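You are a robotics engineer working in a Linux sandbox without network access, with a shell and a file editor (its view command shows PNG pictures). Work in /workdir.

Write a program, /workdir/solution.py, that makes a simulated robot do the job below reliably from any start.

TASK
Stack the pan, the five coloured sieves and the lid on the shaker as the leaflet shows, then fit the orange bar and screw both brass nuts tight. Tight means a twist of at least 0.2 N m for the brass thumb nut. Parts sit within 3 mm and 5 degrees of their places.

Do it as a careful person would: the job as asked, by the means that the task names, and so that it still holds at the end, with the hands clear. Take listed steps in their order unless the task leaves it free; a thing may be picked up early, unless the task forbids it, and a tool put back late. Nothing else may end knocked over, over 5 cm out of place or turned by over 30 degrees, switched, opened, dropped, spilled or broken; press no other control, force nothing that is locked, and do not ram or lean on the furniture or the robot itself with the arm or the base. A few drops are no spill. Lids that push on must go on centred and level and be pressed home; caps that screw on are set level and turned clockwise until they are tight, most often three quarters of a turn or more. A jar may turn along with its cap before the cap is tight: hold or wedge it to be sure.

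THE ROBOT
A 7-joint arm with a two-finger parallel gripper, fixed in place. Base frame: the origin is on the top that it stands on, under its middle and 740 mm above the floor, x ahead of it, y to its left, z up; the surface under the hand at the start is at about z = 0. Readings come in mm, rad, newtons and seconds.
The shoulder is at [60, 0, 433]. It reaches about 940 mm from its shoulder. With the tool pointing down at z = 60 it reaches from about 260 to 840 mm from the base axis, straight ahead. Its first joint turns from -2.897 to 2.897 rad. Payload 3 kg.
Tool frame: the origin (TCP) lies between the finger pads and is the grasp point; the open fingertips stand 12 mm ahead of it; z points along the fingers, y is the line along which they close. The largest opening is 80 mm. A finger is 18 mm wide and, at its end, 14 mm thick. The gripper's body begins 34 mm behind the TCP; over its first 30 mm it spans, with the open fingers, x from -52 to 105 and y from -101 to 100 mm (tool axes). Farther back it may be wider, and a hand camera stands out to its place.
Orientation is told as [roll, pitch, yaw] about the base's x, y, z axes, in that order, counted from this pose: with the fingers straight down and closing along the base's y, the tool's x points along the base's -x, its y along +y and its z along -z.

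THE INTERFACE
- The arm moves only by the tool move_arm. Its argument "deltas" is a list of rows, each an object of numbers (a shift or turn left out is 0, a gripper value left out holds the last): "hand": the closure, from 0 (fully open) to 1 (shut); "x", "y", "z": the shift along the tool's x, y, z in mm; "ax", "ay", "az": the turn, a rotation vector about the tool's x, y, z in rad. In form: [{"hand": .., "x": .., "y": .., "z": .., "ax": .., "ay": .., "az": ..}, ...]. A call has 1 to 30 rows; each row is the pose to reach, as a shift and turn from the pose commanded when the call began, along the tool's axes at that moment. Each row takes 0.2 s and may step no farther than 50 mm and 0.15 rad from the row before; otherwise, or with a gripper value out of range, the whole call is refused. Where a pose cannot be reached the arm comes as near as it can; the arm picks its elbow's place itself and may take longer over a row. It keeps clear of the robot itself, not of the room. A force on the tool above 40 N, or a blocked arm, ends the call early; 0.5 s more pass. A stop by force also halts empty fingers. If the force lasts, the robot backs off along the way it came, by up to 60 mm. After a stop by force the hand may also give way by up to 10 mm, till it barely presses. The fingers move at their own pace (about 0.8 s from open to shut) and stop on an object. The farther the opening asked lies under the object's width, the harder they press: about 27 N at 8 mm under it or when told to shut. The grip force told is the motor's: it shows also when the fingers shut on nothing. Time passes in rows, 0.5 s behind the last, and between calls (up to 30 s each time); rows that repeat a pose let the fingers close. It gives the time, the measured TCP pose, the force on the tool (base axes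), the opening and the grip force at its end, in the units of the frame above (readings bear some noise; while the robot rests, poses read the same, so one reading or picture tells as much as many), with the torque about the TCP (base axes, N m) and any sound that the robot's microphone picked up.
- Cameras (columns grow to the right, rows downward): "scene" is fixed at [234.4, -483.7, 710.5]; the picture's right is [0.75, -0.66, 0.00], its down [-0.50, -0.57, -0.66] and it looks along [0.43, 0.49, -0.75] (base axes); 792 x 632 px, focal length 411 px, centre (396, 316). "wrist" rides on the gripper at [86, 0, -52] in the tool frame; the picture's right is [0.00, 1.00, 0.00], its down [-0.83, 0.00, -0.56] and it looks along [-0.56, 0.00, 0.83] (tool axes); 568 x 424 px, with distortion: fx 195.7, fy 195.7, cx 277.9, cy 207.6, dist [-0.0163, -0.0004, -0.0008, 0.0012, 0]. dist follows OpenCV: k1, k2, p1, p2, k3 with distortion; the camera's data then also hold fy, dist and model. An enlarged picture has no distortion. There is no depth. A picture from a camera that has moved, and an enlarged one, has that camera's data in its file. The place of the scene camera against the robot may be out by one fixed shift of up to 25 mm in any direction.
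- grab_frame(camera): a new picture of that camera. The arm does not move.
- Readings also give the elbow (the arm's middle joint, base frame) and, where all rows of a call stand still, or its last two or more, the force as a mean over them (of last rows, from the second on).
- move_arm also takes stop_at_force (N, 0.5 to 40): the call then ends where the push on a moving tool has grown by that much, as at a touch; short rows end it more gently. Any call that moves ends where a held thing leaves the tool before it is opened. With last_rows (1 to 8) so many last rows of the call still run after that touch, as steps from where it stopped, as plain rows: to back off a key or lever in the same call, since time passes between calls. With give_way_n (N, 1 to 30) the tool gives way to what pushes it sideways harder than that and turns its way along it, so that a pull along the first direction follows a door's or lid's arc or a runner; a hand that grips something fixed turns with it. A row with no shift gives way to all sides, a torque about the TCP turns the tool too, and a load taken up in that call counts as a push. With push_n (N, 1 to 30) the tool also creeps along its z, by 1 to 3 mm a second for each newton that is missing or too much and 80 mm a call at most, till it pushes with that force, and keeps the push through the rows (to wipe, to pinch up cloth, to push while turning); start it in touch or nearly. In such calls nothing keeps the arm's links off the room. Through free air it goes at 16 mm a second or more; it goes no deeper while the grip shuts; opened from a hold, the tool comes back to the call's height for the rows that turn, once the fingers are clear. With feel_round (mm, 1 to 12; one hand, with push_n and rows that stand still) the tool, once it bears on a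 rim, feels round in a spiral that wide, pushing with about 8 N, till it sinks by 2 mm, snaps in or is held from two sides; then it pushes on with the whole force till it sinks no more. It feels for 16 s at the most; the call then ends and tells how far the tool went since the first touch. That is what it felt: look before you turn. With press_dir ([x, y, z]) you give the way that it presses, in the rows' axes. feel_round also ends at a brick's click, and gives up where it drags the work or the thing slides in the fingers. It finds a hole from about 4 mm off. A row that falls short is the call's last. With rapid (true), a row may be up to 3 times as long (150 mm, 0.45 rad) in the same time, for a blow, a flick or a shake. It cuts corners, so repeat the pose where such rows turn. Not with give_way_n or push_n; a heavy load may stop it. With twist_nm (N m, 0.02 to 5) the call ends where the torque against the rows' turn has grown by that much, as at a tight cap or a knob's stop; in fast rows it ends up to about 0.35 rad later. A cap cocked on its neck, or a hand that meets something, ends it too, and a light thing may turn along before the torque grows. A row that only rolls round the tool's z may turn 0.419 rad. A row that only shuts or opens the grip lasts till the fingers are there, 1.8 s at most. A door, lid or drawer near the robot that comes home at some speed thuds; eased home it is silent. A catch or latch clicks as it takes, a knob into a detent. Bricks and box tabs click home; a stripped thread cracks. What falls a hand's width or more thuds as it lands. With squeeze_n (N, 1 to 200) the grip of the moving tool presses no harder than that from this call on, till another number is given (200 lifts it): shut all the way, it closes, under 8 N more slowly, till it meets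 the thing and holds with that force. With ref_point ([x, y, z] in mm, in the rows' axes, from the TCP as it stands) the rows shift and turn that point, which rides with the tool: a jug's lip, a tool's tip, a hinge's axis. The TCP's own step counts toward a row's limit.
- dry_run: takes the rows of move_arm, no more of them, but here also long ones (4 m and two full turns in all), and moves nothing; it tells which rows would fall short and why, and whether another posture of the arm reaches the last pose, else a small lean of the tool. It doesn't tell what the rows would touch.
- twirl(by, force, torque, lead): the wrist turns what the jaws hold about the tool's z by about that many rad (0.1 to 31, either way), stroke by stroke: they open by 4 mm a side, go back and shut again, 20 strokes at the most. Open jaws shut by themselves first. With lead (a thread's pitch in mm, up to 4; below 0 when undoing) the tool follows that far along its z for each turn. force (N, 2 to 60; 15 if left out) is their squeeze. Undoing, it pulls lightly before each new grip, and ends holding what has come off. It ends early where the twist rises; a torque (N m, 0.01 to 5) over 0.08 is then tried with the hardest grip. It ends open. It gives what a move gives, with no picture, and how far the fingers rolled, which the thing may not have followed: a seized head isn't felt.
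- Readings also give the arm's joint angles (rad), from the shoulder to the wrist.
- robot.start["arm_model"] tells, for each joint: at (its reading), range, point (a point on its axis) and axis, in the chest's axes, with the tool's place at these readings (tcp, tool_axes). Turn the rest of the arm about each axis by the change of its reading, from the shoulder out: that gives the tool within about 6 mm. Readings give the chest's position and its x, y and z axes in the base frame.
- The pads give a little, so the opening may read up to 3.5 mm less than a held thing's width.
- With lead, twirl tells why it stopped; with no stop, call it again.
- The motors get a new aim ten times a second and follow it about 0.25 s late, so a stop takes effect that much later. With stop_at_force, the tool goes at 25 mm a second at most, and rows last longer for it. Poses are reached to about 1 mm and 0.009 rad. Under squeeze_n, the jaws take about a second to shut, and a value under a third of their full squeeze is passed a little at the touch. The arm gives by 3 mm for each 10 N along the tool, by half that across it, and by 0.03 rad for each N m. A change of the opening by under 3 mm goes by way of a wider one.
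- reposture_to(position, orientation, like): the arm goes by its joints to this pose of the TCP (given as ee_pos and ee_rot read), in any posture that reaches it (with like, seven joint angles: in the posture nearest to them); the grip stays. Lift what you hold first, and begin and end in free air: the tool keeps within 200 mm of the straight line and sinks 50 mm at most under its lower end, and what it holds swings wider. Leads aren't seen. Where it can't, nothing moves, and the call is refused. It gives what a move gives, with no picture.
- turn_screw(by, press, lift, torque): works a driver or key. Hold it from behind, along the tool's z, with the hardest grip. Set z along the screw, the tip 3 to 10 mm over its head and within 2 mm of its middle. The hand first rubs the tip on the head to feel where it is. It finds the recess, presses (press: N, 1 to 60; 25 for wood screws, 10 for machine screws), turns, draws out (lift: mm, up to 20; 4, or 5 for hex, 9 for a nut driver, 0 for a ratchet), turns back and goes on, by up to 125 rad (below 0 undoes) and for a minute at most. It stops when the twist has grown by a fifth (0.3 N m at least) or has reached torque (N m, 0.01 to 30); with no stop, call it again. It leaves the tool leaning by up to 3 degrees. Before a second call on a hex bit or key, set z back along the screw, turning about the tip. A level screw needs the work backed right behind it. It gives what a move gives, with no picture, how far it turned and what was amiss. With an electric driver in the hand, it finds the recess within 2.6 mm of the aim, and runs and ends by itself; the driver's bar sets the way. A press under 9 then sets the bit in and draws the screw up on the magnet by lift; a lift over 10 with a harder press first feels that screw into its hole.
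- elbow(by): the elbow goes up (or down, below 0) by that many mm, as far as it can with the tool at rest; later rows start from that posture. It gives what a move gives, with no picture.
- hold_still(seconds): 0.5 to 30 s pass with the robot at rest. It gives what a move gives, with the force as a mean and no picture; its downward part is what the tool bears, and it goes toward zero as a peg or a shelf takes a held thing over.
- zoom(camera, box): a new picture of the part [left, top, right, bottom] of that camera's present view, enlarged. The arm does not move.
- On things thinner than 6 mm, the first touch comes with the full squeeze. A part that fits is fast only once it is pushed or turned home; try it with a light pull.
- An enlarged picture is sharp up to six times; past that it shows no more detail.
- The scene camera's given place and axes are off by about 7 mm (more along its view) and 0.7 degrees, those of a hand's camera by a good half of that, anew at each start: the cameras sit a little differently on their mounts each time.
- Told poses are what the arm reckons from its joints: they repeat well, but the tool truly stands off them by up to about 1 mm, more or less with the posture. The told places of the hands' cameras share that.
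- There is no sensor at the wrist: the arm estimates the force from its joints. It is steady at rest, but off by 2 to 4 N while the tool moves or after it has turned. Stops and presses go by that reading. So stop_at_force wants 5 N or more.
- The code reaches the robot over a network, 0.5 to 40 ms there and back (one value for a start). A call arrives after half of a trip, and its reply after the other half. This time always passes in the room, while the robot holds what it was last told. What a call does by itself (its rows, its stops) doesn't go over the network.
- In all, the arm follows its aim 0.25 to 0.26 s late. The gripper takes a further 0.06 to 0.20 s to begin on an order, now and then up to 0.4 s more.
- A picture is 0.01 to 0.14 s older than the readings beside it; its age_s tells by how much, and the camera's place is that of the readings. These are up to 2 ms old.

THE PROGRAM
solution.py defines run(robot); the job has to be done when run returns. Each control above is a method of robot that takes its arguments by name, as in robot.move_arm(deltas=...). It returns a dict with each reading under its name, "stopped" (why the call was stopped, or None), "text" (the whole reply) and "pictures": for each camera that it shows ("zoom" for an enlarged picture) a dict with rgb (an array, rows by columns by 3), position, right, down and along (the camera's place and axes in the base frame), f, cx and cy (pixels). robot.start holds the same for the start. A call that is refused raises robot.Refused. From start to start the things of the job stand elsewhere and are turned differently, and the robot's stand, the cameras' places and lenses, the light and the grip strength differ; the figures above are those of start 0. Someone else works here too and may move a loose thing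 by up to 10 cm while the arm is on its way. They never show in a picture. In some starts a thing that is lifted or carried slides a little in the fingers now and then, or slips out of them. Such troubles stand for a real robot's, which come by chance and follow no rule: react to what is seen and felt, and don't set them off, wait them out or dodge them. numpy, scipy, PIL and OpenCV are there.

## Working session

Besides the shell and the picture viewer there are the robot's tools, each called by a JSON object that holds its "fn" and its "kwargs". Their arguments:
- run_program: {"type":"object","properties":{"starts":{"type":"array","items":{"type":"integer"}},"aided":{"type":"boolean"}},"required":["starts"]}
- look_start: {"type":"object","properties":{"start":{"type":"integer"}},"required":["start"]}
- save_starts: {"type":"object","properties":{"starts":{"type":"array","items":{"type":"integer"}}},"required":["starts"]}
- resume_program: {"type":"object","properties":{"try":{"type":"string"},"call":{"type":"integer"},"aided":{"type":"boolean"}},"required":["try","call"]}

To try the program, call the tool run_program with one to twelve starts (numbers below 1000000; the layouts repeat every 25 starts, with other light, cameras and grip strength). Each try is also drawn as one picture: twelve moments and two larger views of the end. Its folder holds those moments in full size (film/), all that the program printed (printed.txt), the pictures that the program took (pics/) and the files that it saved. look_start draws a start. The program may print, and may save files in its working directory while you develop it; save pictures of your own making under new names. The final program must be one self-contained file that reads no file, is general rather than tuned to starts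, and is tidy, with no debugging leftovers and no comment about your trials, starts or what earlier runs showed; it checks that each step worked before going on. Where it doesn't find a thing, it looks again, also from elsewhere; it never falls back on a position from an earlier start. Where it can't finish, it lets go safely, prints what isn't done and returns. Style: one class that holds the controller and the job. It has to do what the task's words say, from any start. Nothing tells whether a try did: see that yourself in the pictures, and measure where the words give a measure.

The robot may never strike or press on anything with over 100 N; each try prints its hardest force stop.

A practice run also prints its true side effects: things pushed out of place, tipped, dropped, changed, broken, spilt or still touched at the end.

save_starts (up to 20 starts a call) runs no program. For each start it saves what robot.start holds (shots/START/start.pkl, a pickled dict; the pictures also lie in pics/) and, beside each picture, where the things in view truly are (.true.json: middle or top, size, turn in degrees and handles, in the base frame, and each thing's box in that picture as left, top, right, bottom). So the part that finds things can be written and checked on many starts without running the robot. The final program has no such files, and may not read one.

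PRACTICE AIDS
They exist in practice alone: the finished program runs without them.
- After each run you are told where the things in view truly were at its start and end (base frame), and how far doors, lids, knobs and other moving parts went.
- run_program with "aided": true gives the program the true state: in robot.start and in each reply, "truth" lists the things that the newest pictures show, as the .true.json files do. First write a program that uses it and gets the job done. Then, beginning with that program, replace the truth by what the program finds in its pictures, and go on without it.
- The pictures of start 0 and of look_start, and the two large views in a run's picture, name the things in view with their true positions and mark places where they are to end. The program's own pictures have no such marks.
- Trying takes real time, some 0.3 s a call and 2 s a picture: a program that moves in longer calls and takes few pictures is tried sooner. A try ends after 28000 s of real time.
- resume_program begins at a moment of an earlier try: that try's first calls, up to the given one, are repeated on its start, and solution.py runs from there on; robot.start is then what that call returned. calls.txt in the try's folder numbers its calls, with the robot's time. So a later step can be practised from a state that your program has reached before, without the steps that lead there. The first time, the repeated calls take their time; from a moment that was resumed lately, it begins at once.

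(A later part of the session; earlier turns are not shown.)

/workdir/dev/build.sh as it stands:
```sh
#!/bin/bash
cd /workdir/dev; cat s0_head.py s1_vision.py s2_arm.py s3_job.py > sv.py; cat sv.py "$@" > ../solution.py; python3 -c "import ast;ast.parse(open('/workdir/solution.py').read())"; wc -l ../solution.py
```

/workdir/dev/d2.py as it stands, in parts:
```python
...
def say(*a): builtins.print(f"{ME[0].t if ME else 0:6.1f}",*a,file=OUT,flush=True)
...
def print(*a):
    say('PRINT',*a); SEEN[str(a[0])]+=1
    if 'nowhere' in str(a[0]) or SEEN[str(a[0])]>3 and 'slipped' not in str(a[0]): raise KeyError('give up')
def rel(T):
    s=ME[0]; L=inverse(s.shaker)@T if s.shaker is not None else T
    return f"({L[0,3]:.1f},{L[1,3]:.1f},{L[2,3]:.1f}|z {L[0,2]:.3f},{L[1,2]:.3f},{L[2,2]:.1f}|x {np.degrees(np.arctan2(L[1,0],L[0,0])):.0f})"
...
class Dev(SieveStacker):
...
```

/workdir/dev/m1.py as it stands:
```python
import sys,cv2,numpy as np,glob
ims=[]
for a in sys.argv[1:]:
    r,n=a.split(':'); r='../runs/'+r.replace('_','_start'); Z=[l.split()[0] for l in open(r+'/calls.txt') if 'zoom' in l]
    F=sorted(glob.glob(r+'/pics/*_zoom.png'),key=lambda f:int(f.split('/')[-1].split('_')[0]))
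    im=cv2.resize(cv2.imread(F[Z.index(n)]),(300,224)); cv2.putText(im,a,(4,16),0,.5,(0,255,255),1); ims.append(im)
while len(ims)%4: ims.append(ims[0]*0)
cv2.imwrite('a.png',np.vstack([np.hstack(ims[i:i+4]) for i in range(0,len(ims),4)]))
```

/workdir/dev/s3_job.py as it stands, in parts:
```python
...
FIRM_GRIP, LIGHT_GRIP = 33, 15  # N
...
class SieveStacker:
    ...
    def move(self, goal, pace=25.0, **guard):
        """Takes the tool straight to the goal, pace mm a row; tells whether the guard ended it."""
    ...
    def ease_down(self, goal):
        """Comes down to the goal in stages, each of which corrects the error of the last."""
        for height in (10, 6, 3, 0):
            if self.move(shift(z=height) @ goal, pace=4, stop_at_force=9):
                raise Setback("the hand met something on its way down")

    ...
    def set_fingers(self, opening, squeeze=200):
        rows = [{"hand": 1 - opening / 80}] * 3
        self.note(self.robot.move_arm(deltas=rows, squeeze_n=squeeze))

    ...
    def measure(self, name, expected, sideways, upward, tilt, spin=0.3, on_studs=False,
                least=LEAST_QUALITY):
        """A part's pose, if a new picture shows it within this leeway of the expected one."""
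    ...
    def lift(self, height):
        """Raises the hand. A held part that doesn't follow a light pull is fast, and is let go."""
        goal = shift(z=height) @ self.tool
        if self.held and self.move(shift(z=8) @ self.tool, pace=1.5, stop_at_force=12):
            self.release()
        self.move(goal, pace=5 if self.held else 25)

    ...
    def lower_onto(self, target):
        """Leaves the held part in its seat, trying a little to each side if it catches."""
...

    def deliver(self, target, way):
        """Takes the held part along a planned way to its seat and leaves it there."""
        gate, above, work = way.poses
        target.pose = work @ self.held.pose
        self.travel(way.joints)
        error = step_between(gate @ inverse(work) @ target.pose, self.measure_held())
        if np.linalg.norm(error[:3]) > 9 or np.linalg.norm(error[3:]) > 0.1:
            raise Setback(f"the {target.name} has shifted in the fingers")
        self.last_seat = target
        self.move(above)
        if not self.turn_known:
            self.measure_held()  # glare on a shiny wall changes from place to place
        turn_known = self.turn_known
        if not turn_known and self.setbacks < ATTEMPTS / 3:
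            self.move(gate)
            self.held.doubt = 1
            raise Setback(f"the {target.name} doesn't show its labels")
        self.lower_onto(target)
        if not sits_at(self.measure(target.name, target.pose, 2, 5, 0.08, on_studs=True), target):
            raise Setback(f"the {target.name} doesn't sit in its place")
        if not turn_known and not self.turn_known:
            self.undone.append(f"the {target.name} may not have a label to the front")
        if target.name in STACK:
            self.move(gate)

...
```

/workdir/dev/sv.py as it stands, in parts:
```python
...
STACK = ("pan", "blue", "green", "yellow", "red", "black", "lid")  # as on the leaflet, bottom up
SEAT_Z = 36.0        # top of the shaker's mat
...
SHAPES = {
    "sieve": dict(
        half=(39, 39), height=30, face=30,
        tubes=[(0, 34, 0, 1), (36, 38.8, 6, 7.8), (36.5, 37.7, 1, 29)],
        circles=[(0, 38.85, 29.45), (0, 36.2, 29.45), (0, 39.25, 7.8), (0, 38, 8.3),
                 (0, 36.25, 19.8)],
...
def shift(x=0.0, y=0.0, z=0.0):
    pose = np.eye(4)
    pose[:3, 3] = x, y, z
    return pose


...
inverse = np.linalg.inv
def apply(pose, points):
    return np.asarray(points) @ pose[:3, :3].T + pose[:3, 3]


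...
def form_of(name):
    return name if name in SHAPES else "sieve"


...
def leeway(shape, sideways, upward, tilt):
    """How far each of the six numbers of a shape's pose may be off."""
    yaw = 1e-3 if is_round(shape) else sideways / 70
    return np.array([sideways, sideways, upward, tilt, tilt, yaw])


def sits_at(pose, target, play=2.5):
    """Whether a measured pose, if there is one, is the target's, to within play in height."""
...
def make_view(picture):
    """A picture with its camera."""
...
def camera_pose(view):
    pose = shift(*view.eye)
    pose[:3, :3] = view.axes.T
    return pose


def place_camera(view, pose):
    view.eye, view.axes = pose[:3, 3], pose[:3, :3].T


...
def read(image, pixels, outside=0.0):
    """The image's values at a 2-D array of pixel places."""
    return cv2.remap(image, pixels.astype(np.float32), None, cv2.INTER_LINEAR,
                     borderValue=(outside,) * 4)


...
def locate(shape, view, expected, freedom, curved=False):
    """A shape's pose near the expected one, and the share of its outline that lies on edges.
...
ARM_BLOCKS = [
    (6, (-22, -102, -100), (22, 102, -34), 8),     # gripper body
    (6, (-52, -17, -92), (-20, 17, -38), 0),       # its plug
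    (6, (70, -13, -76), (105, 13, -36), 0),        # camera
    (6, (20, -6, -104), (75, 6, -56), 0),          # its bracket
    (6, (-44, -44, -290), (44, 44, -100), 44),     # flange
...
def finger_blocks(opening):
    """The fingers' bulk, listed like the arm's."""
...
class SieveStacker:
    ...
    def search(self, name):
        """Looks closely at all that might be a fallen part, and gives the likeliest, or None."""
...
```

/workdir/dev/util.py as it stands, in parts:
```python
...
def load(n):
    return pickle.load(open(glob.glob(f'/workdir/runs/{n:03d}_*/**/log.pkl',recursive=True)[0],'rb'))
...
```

```bash
cd /workdir; cp dev/final_070.py solution.py; grep -v "plan \|route\|exam\|read_labels\|has_hold" runs/071_start631/out.txt | cut -c1-190 | head -150
```

```text
   0.0 TRUTHFMT [{'name': 'sieve pan', 'centre': [284.0, -763.0, 15.0], 'size': [78.0, 78.0, 30.0], 'yaw': -78.0, 'tilt': 0, 'foot_top_z': [0.0, 30.0]}, {'name': 'blue sieve', 'centre': [16.
  27.1  bearings mount [ 2.04 -0.11  6.    1.35  1.29 -6.56] drift [-0.24  0.36] q 0.89 (-0.2,0.4,-0.4|z 0.000,0.000,1.0|x 0)
  27.1 FIT pan
  29.6  survey 10.4s green(198.4,-162.0,0.0) bar(0.7,137.7,0.0) red(-149.3,-127.7,0.0) blue(-3.5,-139.2,0.0) lid(167.8,104.7,0.0) pan(301.6,128.0,0.0) yellow(-167.0,140.3,0.0) black(-187.5,3
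  55.9   meas 20 measure_held/set_down pan q0.86 (260.3,19.5,49.7|z -0.007,0.002,1.0|x -98) d [0.5 0.1 0.1] LAB -1.8 -> -99.9
  78.2 PRINT Setback: the pan slipped out of the fingers
  80.7 FIT pan
  83.6  survey 11.8s green(197.9,-162.2,0.0) bar(0.7,137.6,0.0) red(-149.7,-128.0,0.0) blue(-3.9,-139.4,0.0) pan(276.4,-92.1,0.0) lid(167.7,104.6,0.0) yellow(-167.4,140.5,0.0) black(-188.0,3
 109.5   posture off [0. 0. 8. 8. 3. 3. 1.] [ 0.04 -0.01 -0.04  0.    0.05 -0.01 -0.03]
 109.5   meas 33 measure_held/deliver pan q0.88 (-0.8,-124.6,65.5|z 0.001,0.004,1.0|x 180) d [0.6 0.1 0. ] LAB 0.6 -> -179.4
 109.5       TRUE 86 move_arm sieve pan [155.0, -459.0, 82.0]
 111.1   meas 34 measure_held/lower_onto/deliver pan q0.90 (-1.3,0.0,66.7|z 0.000,0.002,1.0|x -179) d [-0.  0.  0.] LAB -0.2 -> -179.3
 111.1       TRUE 88 move_arm sieve pan [155.0, -460.0, 69.0]
 112.5       TRUE 89 move_arm sieve pan [155.0, -460.0, 65.0]
 113.2       TRUE 90 move_arm sieve pan [155.0, -459.0, 62.0]
 114.0       TRUE 91 move_arm sieve pan [156.0, -460.0, 60.0]
 114.7       TRUE 92 move_arm sieve pan [156.0, -460.0, 51.0]
 116.3    mv lower_onto [ 0.2 -0.1 -0.2 -2.1 -2.6 -3.6] [1.0, -1.1, 0.8] 2.5
 116.3   meas 35 measure_held/lower_onto/deliver pan q0.84 (-0.2,0.4,35.9|z 0.002,-0.000,1.0|x -180) d [-0.   0.   0.1] LAB 0.1 -> -179.7
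 118.7   meas 36 deliver pan q0.87 (-0.2,0.6,35.8|z -0.001,0.000,1.0|x -180) d [-0.1 -0.3 -0.2] LAB 0.5 -> -179.5
 120.4 FIT blue
 137.4   meas 40 measure_held/deliver blue q0.94 (0.7,-124.8,89.6|z -0.002,0.006,1.0|x 0) d [ 0.9  0.1 -0. ] LAB -1.5 -> -1.3
 137.4       TRUE 110 move_arm blue sieve [156.0, -460.0, 105.0]
 139.3   meas 41 measure_held/lower_onto/deliver blue q0.91 (0.6,0.8,89.9|z -0.002,0.001,1.0|x -1) d [ 0.  0. -0.] LAB -0.0 -> -1.4
 139.3       TRUE 112 move_arm blue sieve [155.0, -460.0, 94.0]
 140.6       TRUE 113 move_arm blue sieve [155.0, -460.0, 90.0]
 141.5       TRUE 114 move_arm blue sieve [156.0, -459.0, 86.0]
 142.2       TRUE 115 move_arm blue sieve [155.0, -459.0, 83.0]
 142.9       TRUE 116 move_arm blue sieve [156.0, -460.0, 75.0]
 144.6    mv lower_onto [-0.8  0.3 -0.3  3.2  5.1  0.7] [-0.4, 0.4, -0.7] 2.5
 144.6   meas 42 measure_held/lower_onto/deliver blue q0.95 (0.4,0.8,59.9|z 0.004,0.003,1.0|x -0) d [-0.   0.1  0. ] LAB 0.1 -> 0.1
 147.0   meas 43 deliver blue q0.95 (0.1,0.6,59.7|z 0.001,0.001,1.0|x -0) d [ 0.3  0.3 -0.3] LAB -0.0 -> -0.0
 148.9 FIT green
 164.0   meas 47 measure_held/deliver green q0.95 (0.3,-124.5,113.7|z -0.002,0.005,1.0|x 0) d [ 0.8  0.5 -0.1] LAB -0.9 -> -0.8
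 164.0       TRUE 134 move_arm green sieve [155.0, -461.0, 129.0]
 165.9   meas 48 measure_held/lower_onto/deliver green q0.94 (1.5,0.9,113.8|z 0.005,-0.000,1.0|x -1) d [-0.   0.   0.1] LAB -0.0 -> -0.9
 165.9       TRUE 136 move_arm green sieve [156.0, -460.0, 118.0]
 167.2       TRUE 137 move_arm green sieve [155.0, -459.0, 113.0]
 168.1       TRUE 138 move_arm green sieve [155.0, -459.0, 110.0]
 168.8       TRUE 139 move_arm green sieve [156.0, -459.0, 107.0]
 169.5       TRUE 140 move_arm blue sieve [155.0, -460.0, 75.0]
 169.5       TRUE 140 move_arm green sieve [155.0, -460.0, 99.0]
 171.2    mv lower_onto [-0.1 -0.2 -0.7  3.7 -3.   6.8] [-0.3, -2.4, -0.7] 2.5
 171.2   meas 49 measure_held/lower_onto/deliver green q0.93 (0.4,0.1,84.3|z -0.004,0.001,1.0|x -0) d [ 0.  0. -0.] LAB 0.1 -> -0.3
 173.5   meas 50 deliver green q0.96 (0.2,0.0,83.6|z 0.001,-0.000,1.0|x 0) d [ 0.4 -0.2 -0.4] LAB -0.5 -> -0.5
 175.2 FIT yellow
 197.7   meas 54 measure_held/deliver yellow q0.96 (1.1,-124.3,137.7|z -0.001,0.001,1.0|x 0) d [ 1.3  0.1 -0. ] LAB -2.7 -> -2.5
 197.7       TRUE 161 move_arm yellow sieve [155.0, -461.0, 153.0]
 199.5   meas 55 measure_held/lower_onto/deliver yellow q0.95 (0.9,0.4,137.7|z 0.007,0.003,1.0|x -3) d [ 0.   0.  -0.1] LAB 0.2 -> -2.5
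 199.5       TRUE 163 move_arm yellow sieve [154.0, -460.0, 142.0]
 201.5       TRUE 164 move_arm yellow sieve [155.0, -460.0, 136.0]
 202.4       TRUE 165 move_arm yellow sieve [156.0, -459.0, 134.0]
 203.1       TRUE 166 move_arm yellow sieve [155.0, -460.0, 132.0]
 203.8       TRUE 167 move_arm green sieve [155.0, -459.0, 99.0]
 203.8       TRUE 167 move_arm yellow sieve [155.0, -459.0, 123.0]
 205.5    mv lower_onto [ 0.4 -0.  -0.3  3.3  1.1 -1.2] [1.8, 0.4, 3.7] 2.7
 205.5   meas 56 measure_held/lower_onto/deliver yellow q0.94 (-0.6,0.0,108.0|z 0.001,0.001,1.0|x 0) d [-0.1  0.   0.2] LAB 0.2 -> 0.2
 207.9   meas 57 deliver yellow q0.93 (-0.4,0.1,107.7|z 0.001,0.001,1.0|x -0) d [-0.2 -0.1 -0.3] LAB 0.2 -> 0.2
 209.6 FIT red
 218.1   posture off [ 0.  0.  1.  4. 14. 14.  0.] [-0.    0.   -0.05 -0.   -0.2   0.    0.15]
 225.6   meas 61 measure_held/deliver red q0.93 (1.2,-125.5,161.7|z 0.004,0.005,1.0|x 0) d [ 1.3 -0.6 -0.2] LAB -1.3 -> -1.1
 225.6       TRUE 185 move_arm red sieve [154.0, -461.0, 177.0]
 227.3   meas 62 measure_held/lower_onto/deliver red q0.95 (1.7,-0.5,162.3|z -0.006,-0.001,1.0|x -2) d [ 0.   0.1 -0.1] LAB 0.1 -> -1.5
 227.3       TRUE 187 move_arm red sieve [155.0, -459.0, 165.0]
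 228.8       TRUE 188 move_arm red sieve [155.0, -459.0, 160.0]
 229.5       TRUE 189 move_arm red sieve [155.0, -460.0, 158.0]
 230.2       TRUE 190 move_arm red sieve [155.0, -460.0, 156.0]
 230.9       TRUE 191 move_arm yellow sieve [156.0, -459.0, 123.0]
 230.9       TRUE 191 move_arm red sieve [156.0, -460.0, 147.0]
 232.6    mv lower_onto [-0.3  0.3 -0.4 -6.4 -2.8  2. ] [-0.9, -0.7, 0.5] 2.3
 232.6   meas 63 measure_held/lower_onto/deliver red q0.93 (0.1,0.7,132.4|z 0.000,-0.007,1.0|x -0) d [-0. -0. -0.] LAB 0.1 -> -0.0
 235.0   meas 64 deliver red q0.91 (-0.1,0.6,131.9|z 0.001,0.000,1.0|x -0) d [ 0.1  0.4 -0.1] LAB -0.2 -> -0.2
 236.8 FIT black
 254.9   meas 68 measure_held/deliver black q0.89 (-0.5,-124.4,183.9|z 0.001,-0.003,1.0|x 0) d [-0.7 -0.2 -2.6] LAB 4.1 -> 4.1
 254.9       TRUE 212 move_arm black sieve [154.0, -458.0, 197.0]
 256.6   meas 69 measure_held/lower_onto/deliver black q0.93 (-1.5,-1.0,182.6|z 0.002,-0.001,1.0|x 4) d [-0.  -0.1  0. ] LAB -0.0 -> 4.0
 256.6       TRUE 214 move_arm black sieve [155.0, -460.0, 189.0]
 258.1       TRUE 215 move_arm black sieve [155.0, -460.0, 185.0]
 258.8       TRUE 216 move_arm black sieve [155.0, -460.0, 182.0]
 259.5       TRUE 217 move_arm black sieve [155.0, -459.0, 179.0]
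 260.2       TRUE 218 move_arm yellow sieve [155.0, -459.0, 123.0]
 260.2       TRUE 218 move_arm red sieve [155.0, -460.0, 147.0]
 260.2       TRUE 218 move_arm black sieve [155.0, -459.0, 171.0]
 261.9    mv lower_onto [-0.4  0.2  0.   2.1 -0.4 -7.6] [-2.0, 0.3, 0.6] 2.1
 261.9   meas 70 measure_held/lower_onto/deliver black q0.91 (-0.1,0.3,155.8|z 0.000,0.001,1.0|x 0) d [-0.1 -0.   0.2] LAB -0.1 -> 0.3
 261.9       TRUE 220 move_arm yellow sieve [156.0, -459.0, 123.0]
 264.5   meas 71 deliver black q0.92 (0.1,0.1,156.4|z 0.000,-0.001,1.0|x 0) d [ 0.2 -0.   0.4] LAB 0.4 -> 0.4
 266.3 FIT lid
 284.0   meas 74 measure_held/deliver lid q0.67 (-0.4,-126.1,210.6|z 0.010,0.009,1.0|x 0) d [ 0.1 -0.7  0. ] 
 284.0       TRUE 237 move_arm sieve lid [155.0, -461.0, 224.0]
 285.8       TRUE 238 zoom sieve lid [155.0, -461.0, 223.0]
 285.8   meas 75 measure_held/lower_onto/deliver lid q0.72 (0.9,-0.5,210.2|z 0.027,0.023,1.0|x -0) d [-0.5 -0.2  0.1] 
 285.8       TRUE 239 move_arm sieve lid [155.0, -460.0, 211.0]
 287.3       TRUE 240 move_arm sieve lid [155.0, -460.0, 208.0]
 288.0       TRUE 241 move_arm sieve lid [155.0, -460.0, 204.0]
 288.7       TRUE 242 move_arm sieve lid [155.0, -460.0, 201.0]
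 289.4       TRUE 243 move_arm yellow sieve [155.0, -459.0, 123.0]
 289.4       TRUE 243 move_arm black sieve [155.0, -461.0, 171.0]
 289.4       TRUE 243 move_arm sieve lid [155.0, -461.0, 194.0]
 291.1    mv lower_onto [-1.  -0.4 -1.6 -1.2  4.2 -6.2] [-0.2, 0.2, 2.3] 23.3
 291.1   meas 76 measure_held/lower_onto/deliver lid q0.72 (0.9,0.0,181.3|z 0.006,0.004,1.0|x 0) d [-0.  -0.1  0. ] 
 291.1       TRUE 245 move_arm yellow sieve [156.0, -459.0, 123.0]
 293.7   meas 77 deliver lid q0.83 (1.3,0.0,179.8|z -0.002,-0.006,1.0|x -0) d [ 1.3 -0.1 -0.2] 
 295.3 FIT bar
 317.6   meas 80 measure_held/deliver bar q0.91 (0.1,-125.1,254.5|z -0.004,0.010,1.0|x -0) d [ 0.1 -0.1 -0.3] 
 317.6       TRUE 263 move_arm clamp bar [155.0, -459.0, 261.0]
 319.6   meas 81 measure_held/lower_onto/deliver bar q0.90 (-0.8,0.3,255.1|z 0.004,0.002,1.0|x -0) d [-0.1  0.2 -0. ] 
 319.6       TRUE 265 move_arm clamp bar [155.0, -460.0, 255.0]
 320.7       TRUE 266 move_arm clamp bar [154.0, -460.0, 251.0]
 321.4       TRUE 267 move_arm clamp bar [156.0, -461.0, 249.0]
 322.1       TRUE 268 move_arm clamp bar [154.0, -459.0, 245.0]
 323.0       TRUE 269 move_arm clamp bar [155.0, -460.0, 214.0]
 327.7    mv lower_onto [-0.1  0.  -0.2 -2.2  1.4  4.8] [-1.3, 0.9, 1.1] 23.7
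 327.7   meas 82 measure_held/lower_onto/deliver bar q0.89 (-0.0,-0.0,207.6|z 0.002,0.003,1.0|x -0) d [ 0.1 -0.  -0.3] 
 330.0   meas 83 deliver bar q0.93 (-0.0,-0.0,207.4|z 0.004,-0.003,1.0|x -0) d [ 0.  -0.1 -0.6] 
 330.0 FIT nut
 357.2   meas 85 measure_held/deliver nut q0.85 (-73.6,-125.4,257.2|z 0.001,0.007,1.0|x -15) d [0.4 0.1 0. ] 
 359.1   meas 86 measure_held/lower_onto/deliver nut q0.86 (-74.6,-0.1,258.3|z 0.001,0.004,1.0|x -15) d [-0.  -0.1  0. ] 
 364.6    mv lower_onto [ 0.   0.2 -0.6 -1.5 -0.4 -1.3] [2.1, -0.4, 2.3] 25.6
 364.6   meas 87 measure_held/lower_onto/deliver nut q0.75 (-73.9,0.3,227.5|z 0.007,0.004,1.0|x -15) d [-0.  -0.  -0.3] 
 366.9   meas 88 deliver nut q0.74 (-74.4,-0.1,227.7|z 0.008,0.002,1.0|x -15) d [-0.3 -0.2  0.2] 
 470.7   stroke 0.9 0.34+ (-74.0,0.3,234.3
 472.3   meas 89 gauge/tighten nut q0.86 (-73.9,0.5,219.7|z -0.002,0.001,1.0|x -15) d [-0.   0.5 -0.3] 
 472.3 FIT nut
 484.8   NOTE reposture (337.0,-76.5,65.4|z 0.143,0.036,-1.0|x -165) [-1.4, 0.5, 1.3] 0.0  stopped: the held thing left the tool; the commanded pose is now the measured one
 484.8 PRINT Setback: the nut slipped out of the fingers
 487.0 FIT nut
 490.5  survey 7.6s nut(335.3,-76.0,0.0) leaflet [-36. 299. 132.] clutter 945
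 511.9   meas 98 measure_held/deliver nut q0.92 (73.5,-124.9,257.7|z -0.004,0.001,1.0|x 0) d [-0.   0.1  0.3] 
 513.8   meas 99 measure_held/lower_onto/deliver nut q0.97 (74.5,1.1,258.2|z -0.005,0.001,1.0|x 0) d [-0.1 -0.   0.1] 
 519.5   NOTE move (73.9,0.2,241.7|z 0.144,0.040,-1.0|x -165) [-0.4, -0.8, -0.4] 25.6  stopped in row 8: the force on the tool changed by as much as was asked; the commanded pose now lies on
 519.5    mv lower_onto [-0.5  0.2 -0.2  2.2 -4.2 -1.3] [-0.4, -0.8, -0.4] 25.6
 519.5   meas 100 measure_held/lower_onto/deliver nut q0.91 (74.5,0.4,227.2|z -0.002,0.001,1.0|x 0) d [ 0.1  0.  -0.3] 
 521.9   meas 101 deliver nut q0.85 (74.5,0.3,227.6|z 0.001,0.004,1.0|x -0) d [0.5 0.3 0.1] 
 625.0   stroke 0.9 0.36+ (73.8,-0.7,235.0
 625.9   meas 102 gauge/tighten nut q0.81 (73.8,0.2,219.5|z -0.001,0.000,1.0|x 0) d [-0.2  0.2 -0.5] 
 627.4 PRINT The stack is built and clamped.
 627.4 END grip 24.4 real 700 shaker [ 154.83 -459.82] -90.0
```

```bash
cd /workdir/dev; cat > m631.py <<'E'
import sys,glob,json,pickle
from sv import *
from PIL import Image
r='../runs/070_start631'
st=pickle.load(open('../runs/071_start631/state.pkl','rb'))
sh,mount,told=st['shaker'],st['mount'],st['told_mount']
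Z=[l.split()[:2] for l in open(r+'/calls.txt') if 'zoom' in l]
F=sorted(glob.glob(r+'/pics/*_zoom.png'),key=lambda f:int(f.split('/')[-1].split('_')[0]))
for (n,t),f in zip(Z,F):
    d=json.load(open(f[:-3]+'json')); d['rgb']=np.array(Image.open(f).convert('RGB'))
    v=make_view(d); tool=camera_pose(v)@inverse(told); place_camera(v,tool@mount); v.tool=tool; v.balance=st['balance']
    v.hand=[(np.array(low)-1.0,np.array(high)+1.0) for _,low,high,_ in finger_blocks(12)+ARM_BLOCKS[:1]]
    p=apply(inverse(sh),tool[:3,3])
    if float(t)<35 or abs(p[0])>90 or abs(p[1])>60: continue
    out=[]
    for lv,name in enumerate(STACK):
        z=SEAT_Z+24*lv
        if not(10<p[2]-z<75 or name=='lid' and p[2]>200): continue
        s=SHAPES[form_of(name)]
        try: q,ql=locate(s,v,sh@shift(z=z),leeway(s,4,1.5,0.03))
        except Exception as e: continue
        L=inverse(sh)@q
        if ql>.3: out.append(f"{name} {L[:3,3].round(1)} q{ql:.2f}")
    print(n,t,p.round(1),*out)
E
timeout 250 python3 m631.py
```

```text
Traceback (most recent call last):
  File "/workdir/dev/m631.py", line 5, in <module>
    st=pickle.load(open('../runs/071_start631/state.pkl','rb'))
AttributeError: Can't get attribute 'Refused' on <module '__main__' from '/workdir/dev/m631.py'>
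```

```bash
cd /workdir/dev; sed -i 's/^r=/class Refused(Exception): pass\nr=/' m631.py; timeout 250 python3 m631.py
```

```text
65 92.2 [  9.3 -35.2  92.3] blue [ 1.3  3.2 63. ] q0.58
71 97.6 [  7.  -36.1  63. ] pan [-0.2  0.1 35.9] q0.79
74 100.2 [  6.3 -36.1  92.7] pan [-0.5 -0.1 35.4] q0.78
89 120.6 [  8.7 -35.1 116.8] blue [-0.4  0.5 61.1] q0.31 green [ 0.9  2.9 86.7] q0.46
95 126.4 [  8.1 -35.6  86.7] pan [-1.1 -0.7 37.2] q0.47 blue [-1.3  0.2 60. ] q0.86
98 128.9 [  8.  -35.4 116.1] blue [-1.2  0.6 60.1] q0.93
113 148.4 [  8.8 -35.6 141.2] green [ 0.9 -0.6 85.8] q0.34 yellow [  1.2   3.8 109.9] q0.40
119 153.7 [  8.4 -34.9 111. ] pan [-4.  -2.  36.7] q0.34 blue [-1.2  0.2 60.9] q0.61 green [-1.   0.9 84.1] q0.87
122 156.1 [  8.4 -34.7 140.8] green [-1.4  1.  83.8] q0.92
140 182.4 [  8.6 -34.9 165.7] yellow [1.0e-01 1.2e+00 1.1e+02] q0.36 red [  0.5   2.9 134.2] q0.47
146 187.7 [  9.  -35.3 135.4] green [-1.4  0.5 85.7] q0.55 yellow [ -0.8   0.4 107.9] q0.90
149 190.1 [  8.7 -35.2 164. ] yellow [ -0.7   0.6 107.7] q0.92
164 211.1 [  9.1 -35.4 188.7] red [  0.5   1.  133. ] q0.36 black [  1.5   1.1 158.2] q0.48
170 216.4 [  9.1 -35.6 158.9] green [-1.5  0.1 83.6] q0.41 yellow [ -0.2   1.8 108.7] q0.48 red [-8.000e-01  1.000e-01  1.321e+02] q0.89
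173 218.9 [  9.  -35.7 188.4] red [ -0.9   0.2 132. ] q0.89
191 240.8 [  7.8 -36.3 211.9] black [ -0.7  -0.9 157.3] q0.44 lid [  0.6   0.7 181.6] q0.43
197 246.1 [  8.3 -35.5 183.2] red [-8.000e-01 -1.000e-01  1.326e+02] q0.58 black [ -0.8   0.4 155.9] q0.83
200 248.7 [  7.4 -35.3 212.7] black [ -1.    0.5 155.8] q0.88
216 269.6 [-1.00e+00  1.00e-01  2.34e+02]
222 274.7 [ -0.9  -0.7 207.6] black [ -0.9  -0.3 157.4] q0.47 lid [ -0.9  -0.4 180.6] q0.60
225 277.3 [ -1.8  -0.8 236.2] lid [ -2.1   2.9 179.5] q0.80
242 304.4 [  0.9   0.9 271.3]
248 312.3 [  1.1   2.5 225.3]
251 314.7 [  1.    2.3 255.1]
273 345.1 [-72.7   0.8 272.5]
279 351.1 [-73.6   1.7 243. ]
282 353.6 [-73.6   1.5 272.8]
345 455.3 [-73.4   2.2 269. ]
366 481.9 [ 72.6   0.7 274.5]
372 487.4 [7.180e+01 2.000e-01 2.498e+02]
375 489.7 [7.150e+01 2.000e-01 2.783e+02]
466 621.7 [ 74.7   1.3 269.3]
```

```bash
cd /workdir/dev; sed -n 201,228p ../runs/070_start631/calls.txt | tr '\n' ';'; sed 's/(300,224)/(568,424)/; s/%4/%3/; s/i+4/i+3/; s/len(ims),4/len(ims),3/' m1.py > m1b.py; Z=$(sed -n 203,226p ../runs/070_start631/calls.txt | grep zoom | awk '{print "070_631:"$1}'); python3 m1b.py $Z 070_631:242
```

```text
201 250.6 s move_arm;202 252.3 s move_arm;203 255.3 s reposture_to;204 256.5 s reposture_to;205 256.5 s zoom;206 258.9 s move_arm;207 259.7 s move_arm;208 261.2 s move_arm;209 261.2 s zoom;210 262.4 s move_arm;211 264.5 s reposture_to;212 266.4 s reposture_to;213 268.0 s reposture_to;214 268.0 s zoom;215 269.6 s move_arm;216 269.6 s zoom;217 270.9 s move_arm;218 271.6 s move_arm;219 272.3 s move_arm;220 273.0 s move_arm;221 274.7 s move_arm;222 274.7 s zoom;223 276.4 s move_arm;224 277.3 s move_arm;225 277.3 s zoom;226 278.9 s move_arm;227 281.1 s move_arm;228 286.5 s reposture_to;
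```

View /workdir/dev/a.png

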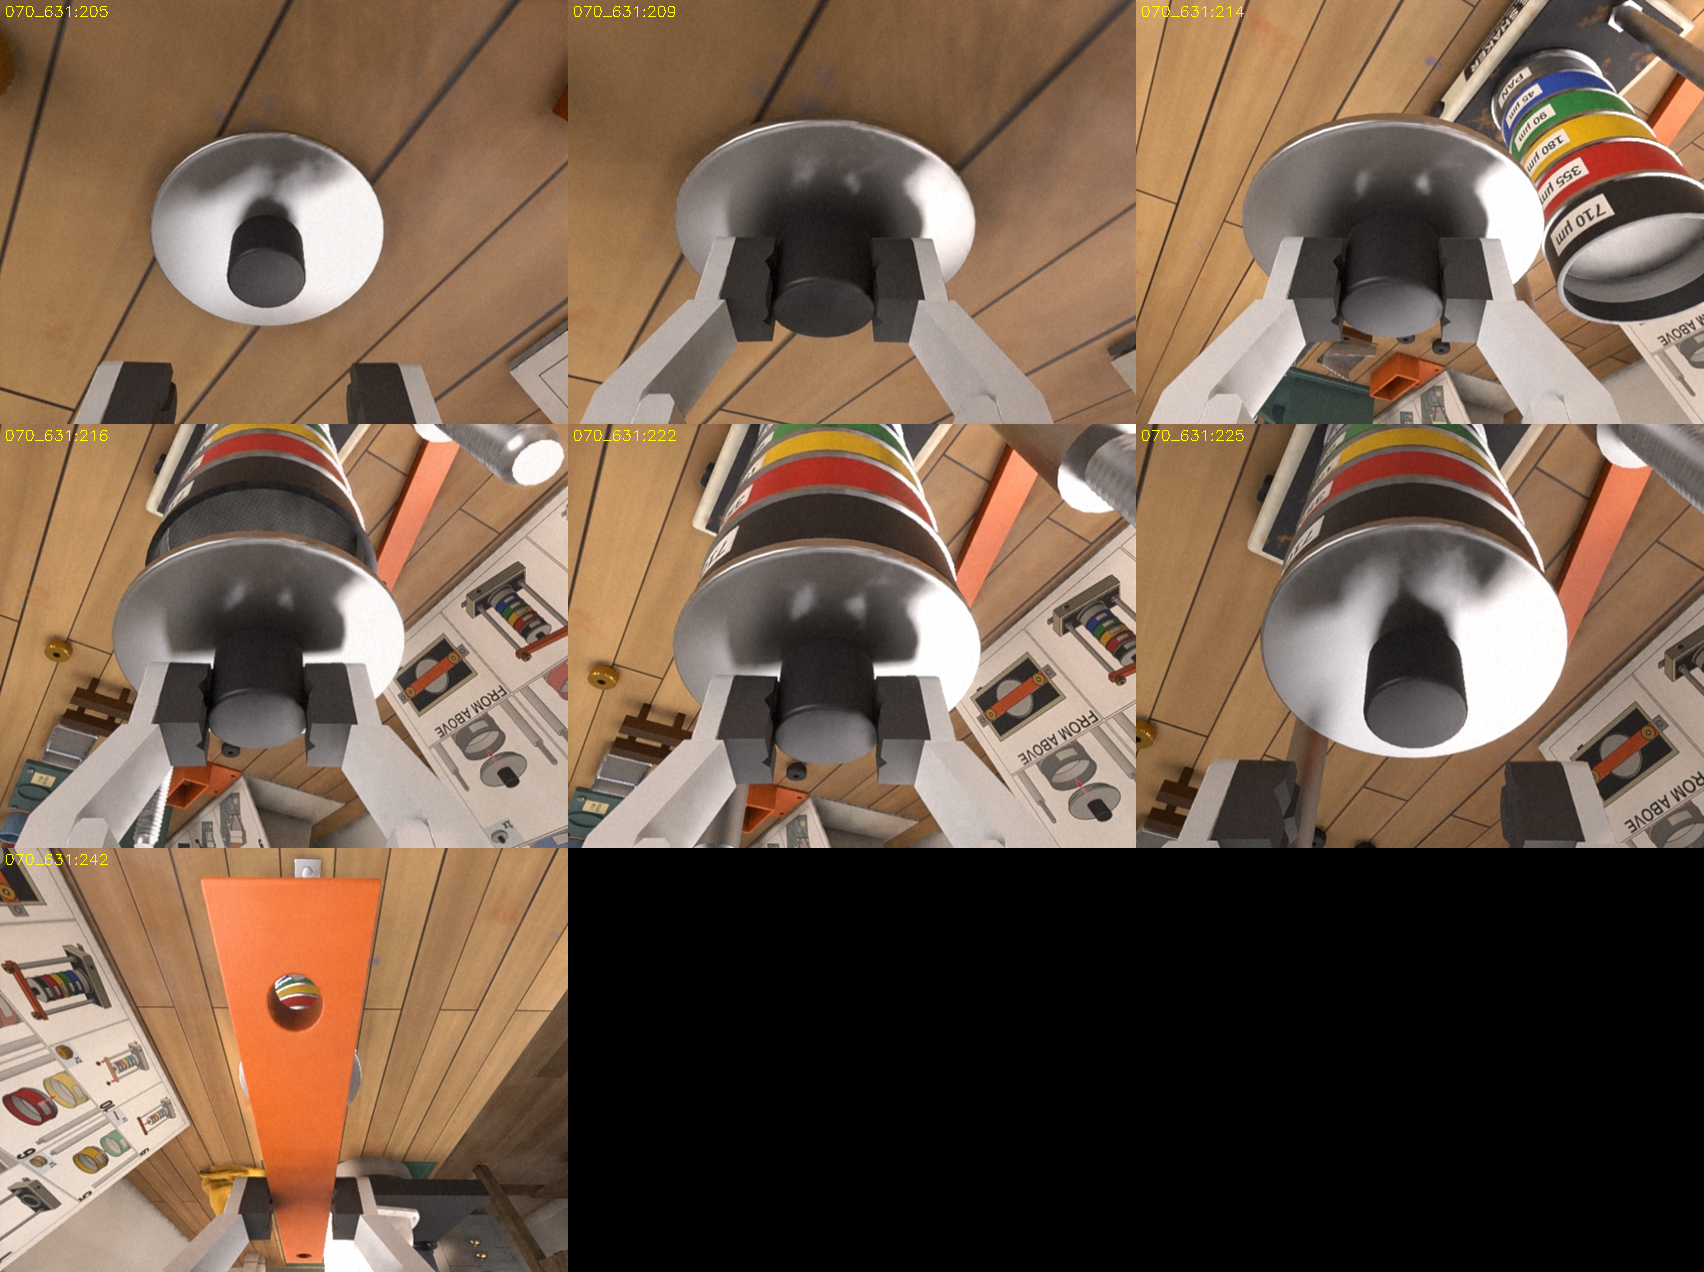

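```bash
cd /workdir/dev; python3 - <<'E'
import glob,re,numpy as np
D={}
for f in sorted(glob.glob('../runs/0[5-7]*_start*/out.txt')):
    for l in open(f):
        m=re.search(r'meas \d+ deliver (\w+) q([\d.]+) .* d \[(.*?)\]',l)
        if m:
            d=np.array(m[3].split(),float); k='sieve' if m[1] not in('lid','bar','nut') else m[1]
            D.setdefault(k,[]).append((np.hypot(*d[:2]),f[8:-8],m[1],m[2],d))
for k,v in D.items():
    a=np.array([x[0] for x in v]); print(k,len(a),np.percentile(a,[50,90,99,100]).round(2))
    if k in('lid','sieve'):
        for x in sorted(v,key=lambda x:-x[0])[:6]: print('   ',x)
E
for f in s0_head s1_vision s2_arm s3_job; do cp $f.py ${f%%_*}_v070.py; done
grep -n "def leeway" -A 8 s?_head.py s1_vision.py; grep -n "^def locate" -A 32 s1_vision.py
```

```text
sieve 533 [0.45 0.84 1.2  1.51]
    (np.float64(1.5132745950421556), '054_start23', 'red', '0.95', array([-0.2, -1.5,  0.1]))
    (np.float64(1.503329637837291), '061_start519', 'green', '0.95', array([ 1.5, -0.1,  0.1]))
    (np.float64(1.3038404810405297), '065_start526', 'red', '0.90', array([-0.1,  1.3,  0.1]))
    (np.float64(1.2649110640673518), '060_start509', 'red', '0.98', array([ 0.4,  1.2, -0.2]))
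    (np.float64(1.252996408614167), '052_start354', 'yellow', '0.97', array([-0.6,  1.1,  0. ]))
    (np.float64(1.2041594578792294), '060_start502', 'blue', '0.97', array([1.2, 0.1, 0.7]))
lid 90 [0.5  0.91 1.34 1.6 ]
    (np.float64(1.6031219541881399), '053_start361', 'lid', '0.93', array([ 1.6,  0.1, -0.2]))
    (np.float64(1.3038404810405297), '071_start631', 'lid', '0.83', array([ 1.3, -0.1, -0.2]))
    (np.float64(1.2), '054_start387', 'lid', '0.79', array([-0. , -1.2, -0.5]))
    (np.float64(1.1), '054_start23', 'lid', '0.95', array([1.1, 0. , 0.1]))
    (np.float64(1.0770329614269007), '065_start533', 'lid', '0.86', array([-0.4,  1. , -0.4]))
    (np.float64(1.019803902718557), '058_start468', 'lid', '0.93', array([-1. ,  0.2,  0.5]))
bar 90 [0.5  0.85 1.23 1.7 ]
nut 179 [0.22 0.45 0.73 0.76]
s0_head.py:196:def leeway(shape, sideways, upward, tilt):
s0_head.py-197-    """How far each of the six numbers of a shape's pose may be off."""
s0_head.py-198-    yaw = 1e-3 if is_round(shape) else sideways / 70
s0_head.py-199-    return np.array([sideways, sideways, upward, tilt, tilt, yaw])
s0_head.py-200-
s0_head.py-201-
s0_head.py-202-def sits_at(pose, target, play=2.5):
s0_head.py-203-    """Whether a measured pose, if there is one, is the target's, to within play in height."""
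s0_head.py-204-    if pose is None:
193:def locate(shape, view, expected, freedom, curved=False):
194-    """A shape's pose near the expected one, and the share of its outline that lies on edges.
195-
196-    curved: an outline that is nearly straight counts for nothing, as it would fit any line.
197-    """
198-    pose = best_match(shape, view, expected, freedom)
199-    step = step_between(expected, pose)
200-    for reach in (1.3, 0.9, 0.8):
201-        marks = edge_marks(shape, pose, view, reach)
202-        if marks is None or len(marks.points) < 20:
203-            return pose, 0.0
204-        step = solve(lambda trial, m=marks: misfit(m, nudged(expected, trial)), step, freedom)
205-        pose = nudged(expected, step)
206-    normals = marks.normals[abs(misfit(marks, pose)) < 2]
207-    if curved and np.linalg.norm(doubled(normals).sum(0)) > 0.8 * len(normals):
208-        return pose, 0.0
209-    return pose, len(normals) / max(50, marks.sought)
210-
211-
212-def flatten(view, plane, half_x, half_y, step):
213-    """The picture laid out on a plane: the grid's points, their colours and which are seen."""
214-    x, y = np.meshgrid(span(half_x, step), span(half_y, step))
215-    points = apply(plane, np.dstack([x, y, 0 * x]))
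216-    return points, read(view.rgb, project(view, points)), in_sight(view, points)
217-
218-
219-def peaks(score, spacing, count, least):
220-    """Rows and columns of the highest local maxima."""
221-    tops = (score >= cv2.dilate(score, np.ones((spacing, spacing)))) & (score > least)
222-    return sorted(zip(*np.nonzero(tops)), key=lambda place: -score[place])[:count]
223-
224-
225-def turned_grid(half, step, yaw):
```

```bash
cd /workdir/dev; python3 - <<'E'
t=open("s3_job.py").read()
a='''    def deliver(self, target, way):
'''
b='''    def recentre(self, target, in_hand):
        """A released part's pose. A nested one that came to rest off the axis is drawn back."""
        pose = self.measure(target.name, target.pose, 2, 5, 0.08, on_studs=True)
        if pose is None or target.name not in STACK:
            return pose
        error = (pose - target.pose)[:2, 3]
        if np.linalg.norm(error) < 1.8 or not sits_at(shift(*-error) @ pose, target):
            return pose
        work = target.pose @ inverse(in_hand)
        self.ease_down(shift(*error) @ work)
        self.set_fingers(0, LIGHT_GRIP)
        self.move(work, pace=0.5, stop_at_force=9)
        self.set_fingers(target.shape["gape"])
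        self.lift(30)
        return self.measure(target.name, target.pose, 2, 5, 0.08)

    def deliver(self, target, way):
'''
assert t.count(a)==1; t=t.replace(a,b)
a='''        self.lower_onto(target)
        if not sits_at(self.measure(target.name, target.pose, 2, 5, 0.08, on_studs=True), target):
'''
b='''        part = self.held
        self.lower_onto(target)
        if not sits_at(self.recentre(target, part.pose), target):
'''
assert t.count(a)==1; t=t.replace(a,b)
open("s3_job.py","w").write(t)
E
cat > d8.py <<'E'


_release=Dev.release
def release(self):
    if self.held.name in('yellow','lid') and sys._getframe(1).f_code.co_name=='lower_onto':
        a=np.random.default_rng(int(self.t*10)).uniform(0,6.28)
        self.move(shift(2.9*np.cos(a),2.9*np.sin(a))@self.tool,pace=0.5); say('  PUSHED',rel(self.tool@self.held.pose),self.reply['force'])
    _release(self)
Dev.release=release
_fit=Dev.fit
def fit(self,target):
    if target.name=='bar': raise KeyError('enough')
    return _fit(self,target)
Dev.fit=fit
E
./build.sh d2.py d8.py
```

```text
1842 ../solution.py
```

{"fn": "run_program", "kwargs": {"starts": [625,626,630,634], "aided": true}}

```text
start 625: the program ran to its end; ended at 337 s after 251 calls; force stops 0; side effects: none; picture: runs/072_start625/film.png
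truly, at the start (base frame, mm): sieve pan middle [783.0, -360.0, 15.0], turned -37.0 degrees; blue sieve middle [342.0, -127.0, 15.0], turned -66.0 degrees; green sieve middle [471.0, -380.0, 15.0], turned 76.0 degrees; yellow sieve middle [466.0, -35.0, 15.0], turned -47.0 degrees; red sieve middle [368.0, -300.0, 15.0], turned -70.0 degrees; black sieve middle [359.0, 67.0, 15.0], turned -6.0 degrees; sieve lid middle [684.0, -278.0, 14.0], turned -150.0 degrees; clamp bar middle [587.0, -116.0, 6.0], turned -73.0 degrees; brass thumb nut middle [592.0, -399.0, 7.0], turned -113.0 degrees; brass thumb nut middle [630.0, -445.0, 7.0], turned -101.0 degrees; sieve leaflet middle [715.0, 40.0, 133.0], turned -41.0 degrees
truly, at the end (base frame, mm): sieve pan middle [506.0, -215.0, 51.0], turned 135.0 degrees; blue sieve middle [505.0, -215.0, 75.0], turned 135.0 degrees; green sieve middle [505.0, -215.0, 99.0], turned 136.0 degrees; yellow sieve middle [505.0, -215.0, 123.0], turned 134.0 degrees; red sieve middle [506.0, -214.0, 147.0], turned -45.0 degrees; black sieve middle [506.0, -214.0, 171.0], turned -45.0 degrees; sieve lid middle [506.0, -215.0, 194.0], turned -164.0 degrees; clamp bar middle [587.0, -116.0, 6.0], turned -73.0 degrees; brass thumb nut middle [592.0, -399.0, 7.0], turned -113.0 degrees; brass thumb nut middle [630.0, -445.0, 7.0], turned -101.0 degrees; bearing bar middle [772.0, -468.0, 15.0], turned -45.0 degrees

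start 626: the program ran to its end; ended at 319 s after 246 calls; force stops 0; side effects: none; picture: runs/072_start626/film.png
truly, at the start (base frame, mm): sieve pan middle [745.0, 299.0, 15.0], turned 146.0 degrees; blue sieve middle [270.0, 64.0, 15.0], turned -22.0 degrees; green sieve middle [601.0, 167.0, 15.0], turned 74.0 degrees; yellow sieve middle [465.0, 68.0, 15.0], turned -18.0 degrees; red sieve middle [284.0, 285.0, 15.0], turned -4.0 degrees; black sieve middle [148.0, 306.0, 15.0], turned 172.0 degrees; sieve lid middle [618.0, 329.0, 14.0], turned 59.0 degrees; clamp bar middle [453.0, 366.0, 6.0], turned -15.0 degrees; brass thumb nut middle [742.0, 96.0, 7.0], turned 76.0 degrees; brass thumb nut middle [613.0, 78.0, 7.0], turned -135.0 degrees
truly, at the end (base frame, mm): sieve pan middle [459.0, 205.0, 51.0], turned -179.0 degrees; blue sieve middle [459.0, 205.0, 75.0], turned -180.0 degrees; green sieve middle [459.0, 205.0, 99.0], turned 0.0 degrees; yellow sieve middle [460.0, 205.0, 123.0], turned 0.0 degrees; red sieve middle [460.0, 204.0, 147.0], turned 0.0 degrees; black sieve middle [460.0, 204.0, 171.0], turned 0.0 degrees; sieve lid middle [460.0, 203.0, 194.0], turned 59.0 degrees; clamp bar middle [453.0, 366.0, 6.0], turned -15.0 degrees; brass thumb nut middle [742.0, 96.0, 7.0], turned 76.0 degrees; brass thumb nut middle [613.0, 78.0, 7.0], turned -135.0 degrees; bearing bar middle [827.0, 215.0, 15.0], turned 0.0 degrees

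start 630: the program ran to its end; ended at 326 s after 249 calls; force stops 0; side effects: none; picture: runs/072_start630/film.png
truly, at the start (base frame, mm): sieve pan middle [750.0, 258.0, 15.0], turned 9.0 degrees; blue sieve middle [233.0, 109.0, 15.0], turned -36.0 degrees; green sieve middle [576.0, 79.0, 15.0], turned 68.0 degrees; yellow sieve middle [324.0, 335.0, 15.0], turned 124.0 degrees; red sieve middle [432.0, 17.0, 15.0], turned -89.0 degrees; black sieve middle [203.0, 266.0, 15.0], turned -89.0 degrees; sieve lid middle [627.0, 220.0, 14.0], turned 17.0 degrees; clamp bar middle [478.0, 345.0, 6.0], turned -36.0 degrees; brass thumb nut middle [766.0, 23.0, 7.0], turned 129.0 degrees; brass thumb nut middle [723.0, 373.0, 7.0], turned -150.0 degrees; sieve leaflet middle [478.0, 526.0, 133.0], turned 1.0 degrees
truly, at the end (base frame, mm): sieve pan middle [460.0, 205.0, 51.0], turned 1.0 degrees; blue sieve middle [460.0, 206.0, 75.0], turned -179.0 degrees; green sieve middle [460.0, 206.0, 99.0], turned 0.0 degrees; yellow sieve middle [460.0, 205.0, 123.0], turned 179.0 degrees; red sieve middle [459.0, 206.0, 147.0], turned 0.0 degrees; black sieve middle [459.0, 205.0, 171.0], turned 180.0 degrees; sieve lid middle [460.0, 204.0, 194.0], turned -27.0 degrees; clamp bar middle [478.0, 345.0, 6.0], turned -36.0 degrees; brass thumb nut middle [766.0, 23.0, 7.0], turned 129.0 degrees; brass thumb nut middle [723.0, 373.0, 7.0], turned -150.0 degrees; bearing bar middle [827.0, 215.0, 15.0], turned 0.0 degrees

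start 634: the program ran to its end; ended at 355 s after 263 calls; force stops 0; side effects: none; picture: runs/072_start634/film.png
truly, at the start (base frame, mm): sieve pan middle [598.0, -329.0, 15.0], turned 139.0 degrees; blue sieve middle [302.0, -87.0, 15.0], turned -77.0 degrees; green sieve middle [471.0, -383.0, 15.0], turned 5.0 degrees; yellow sieve middle [459.0, 13.0, 15.0], turned -69.0 degrees; red sieve middle [371.0, -295.0, 15.0], turned -113.0 degrees; black sieve middle [329.0, 129.0, 15.0], turned -18.0 degrees; sieve lid middle [721.0, -288.0, 14.0], turned 49.0 degrees; clamp bar middle [574.0, -103.0, 6.0], turned 104.0 degrees; brass thumb nut middle [516.0, -467.0, 7.0], turned -107.0 degrees; brass thumb nut middle [653.0, -487.0, 7.0], turned 83.0 degrees
truly, at the end (base frame, mm): sieve pan middle [470.0, -180.0, 51.0], turned 134.0 degrees; blue sieve middle [470.0, -179.0, 75.0], turned 135.0 degrees; green sieve middle [470.0, -180.0, 99.0], turned -45.0 degrees; yellow sieve middle [470.0, -179.0, 123.0], turned -42.0 degrees; red sieve middle [470.0, -179.0, 147.0], turned -45.0 degrees; black sieve middle [470.0, -179.0, 171.0], turned -44.0 degrees; sieve lid middle [470.0, -180.0, 194.0], turned 96.0 degrees; clamp bar middle [574.0, -103.0, 6.0], turned 104.0 degrees; brass thumb nut middle [516.0, -467.0, 7.0], turned -107.0 degrees; brass thumb nut middle [653.0, -487.0, 7.0], turned 83.0 degrees; bearing bar middle [737.0, -433.0, 15.0], turned -45.0 degrees; sieve leaflet middle [685.0, 38.0, 133.0], turned -46.0 degrees
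```

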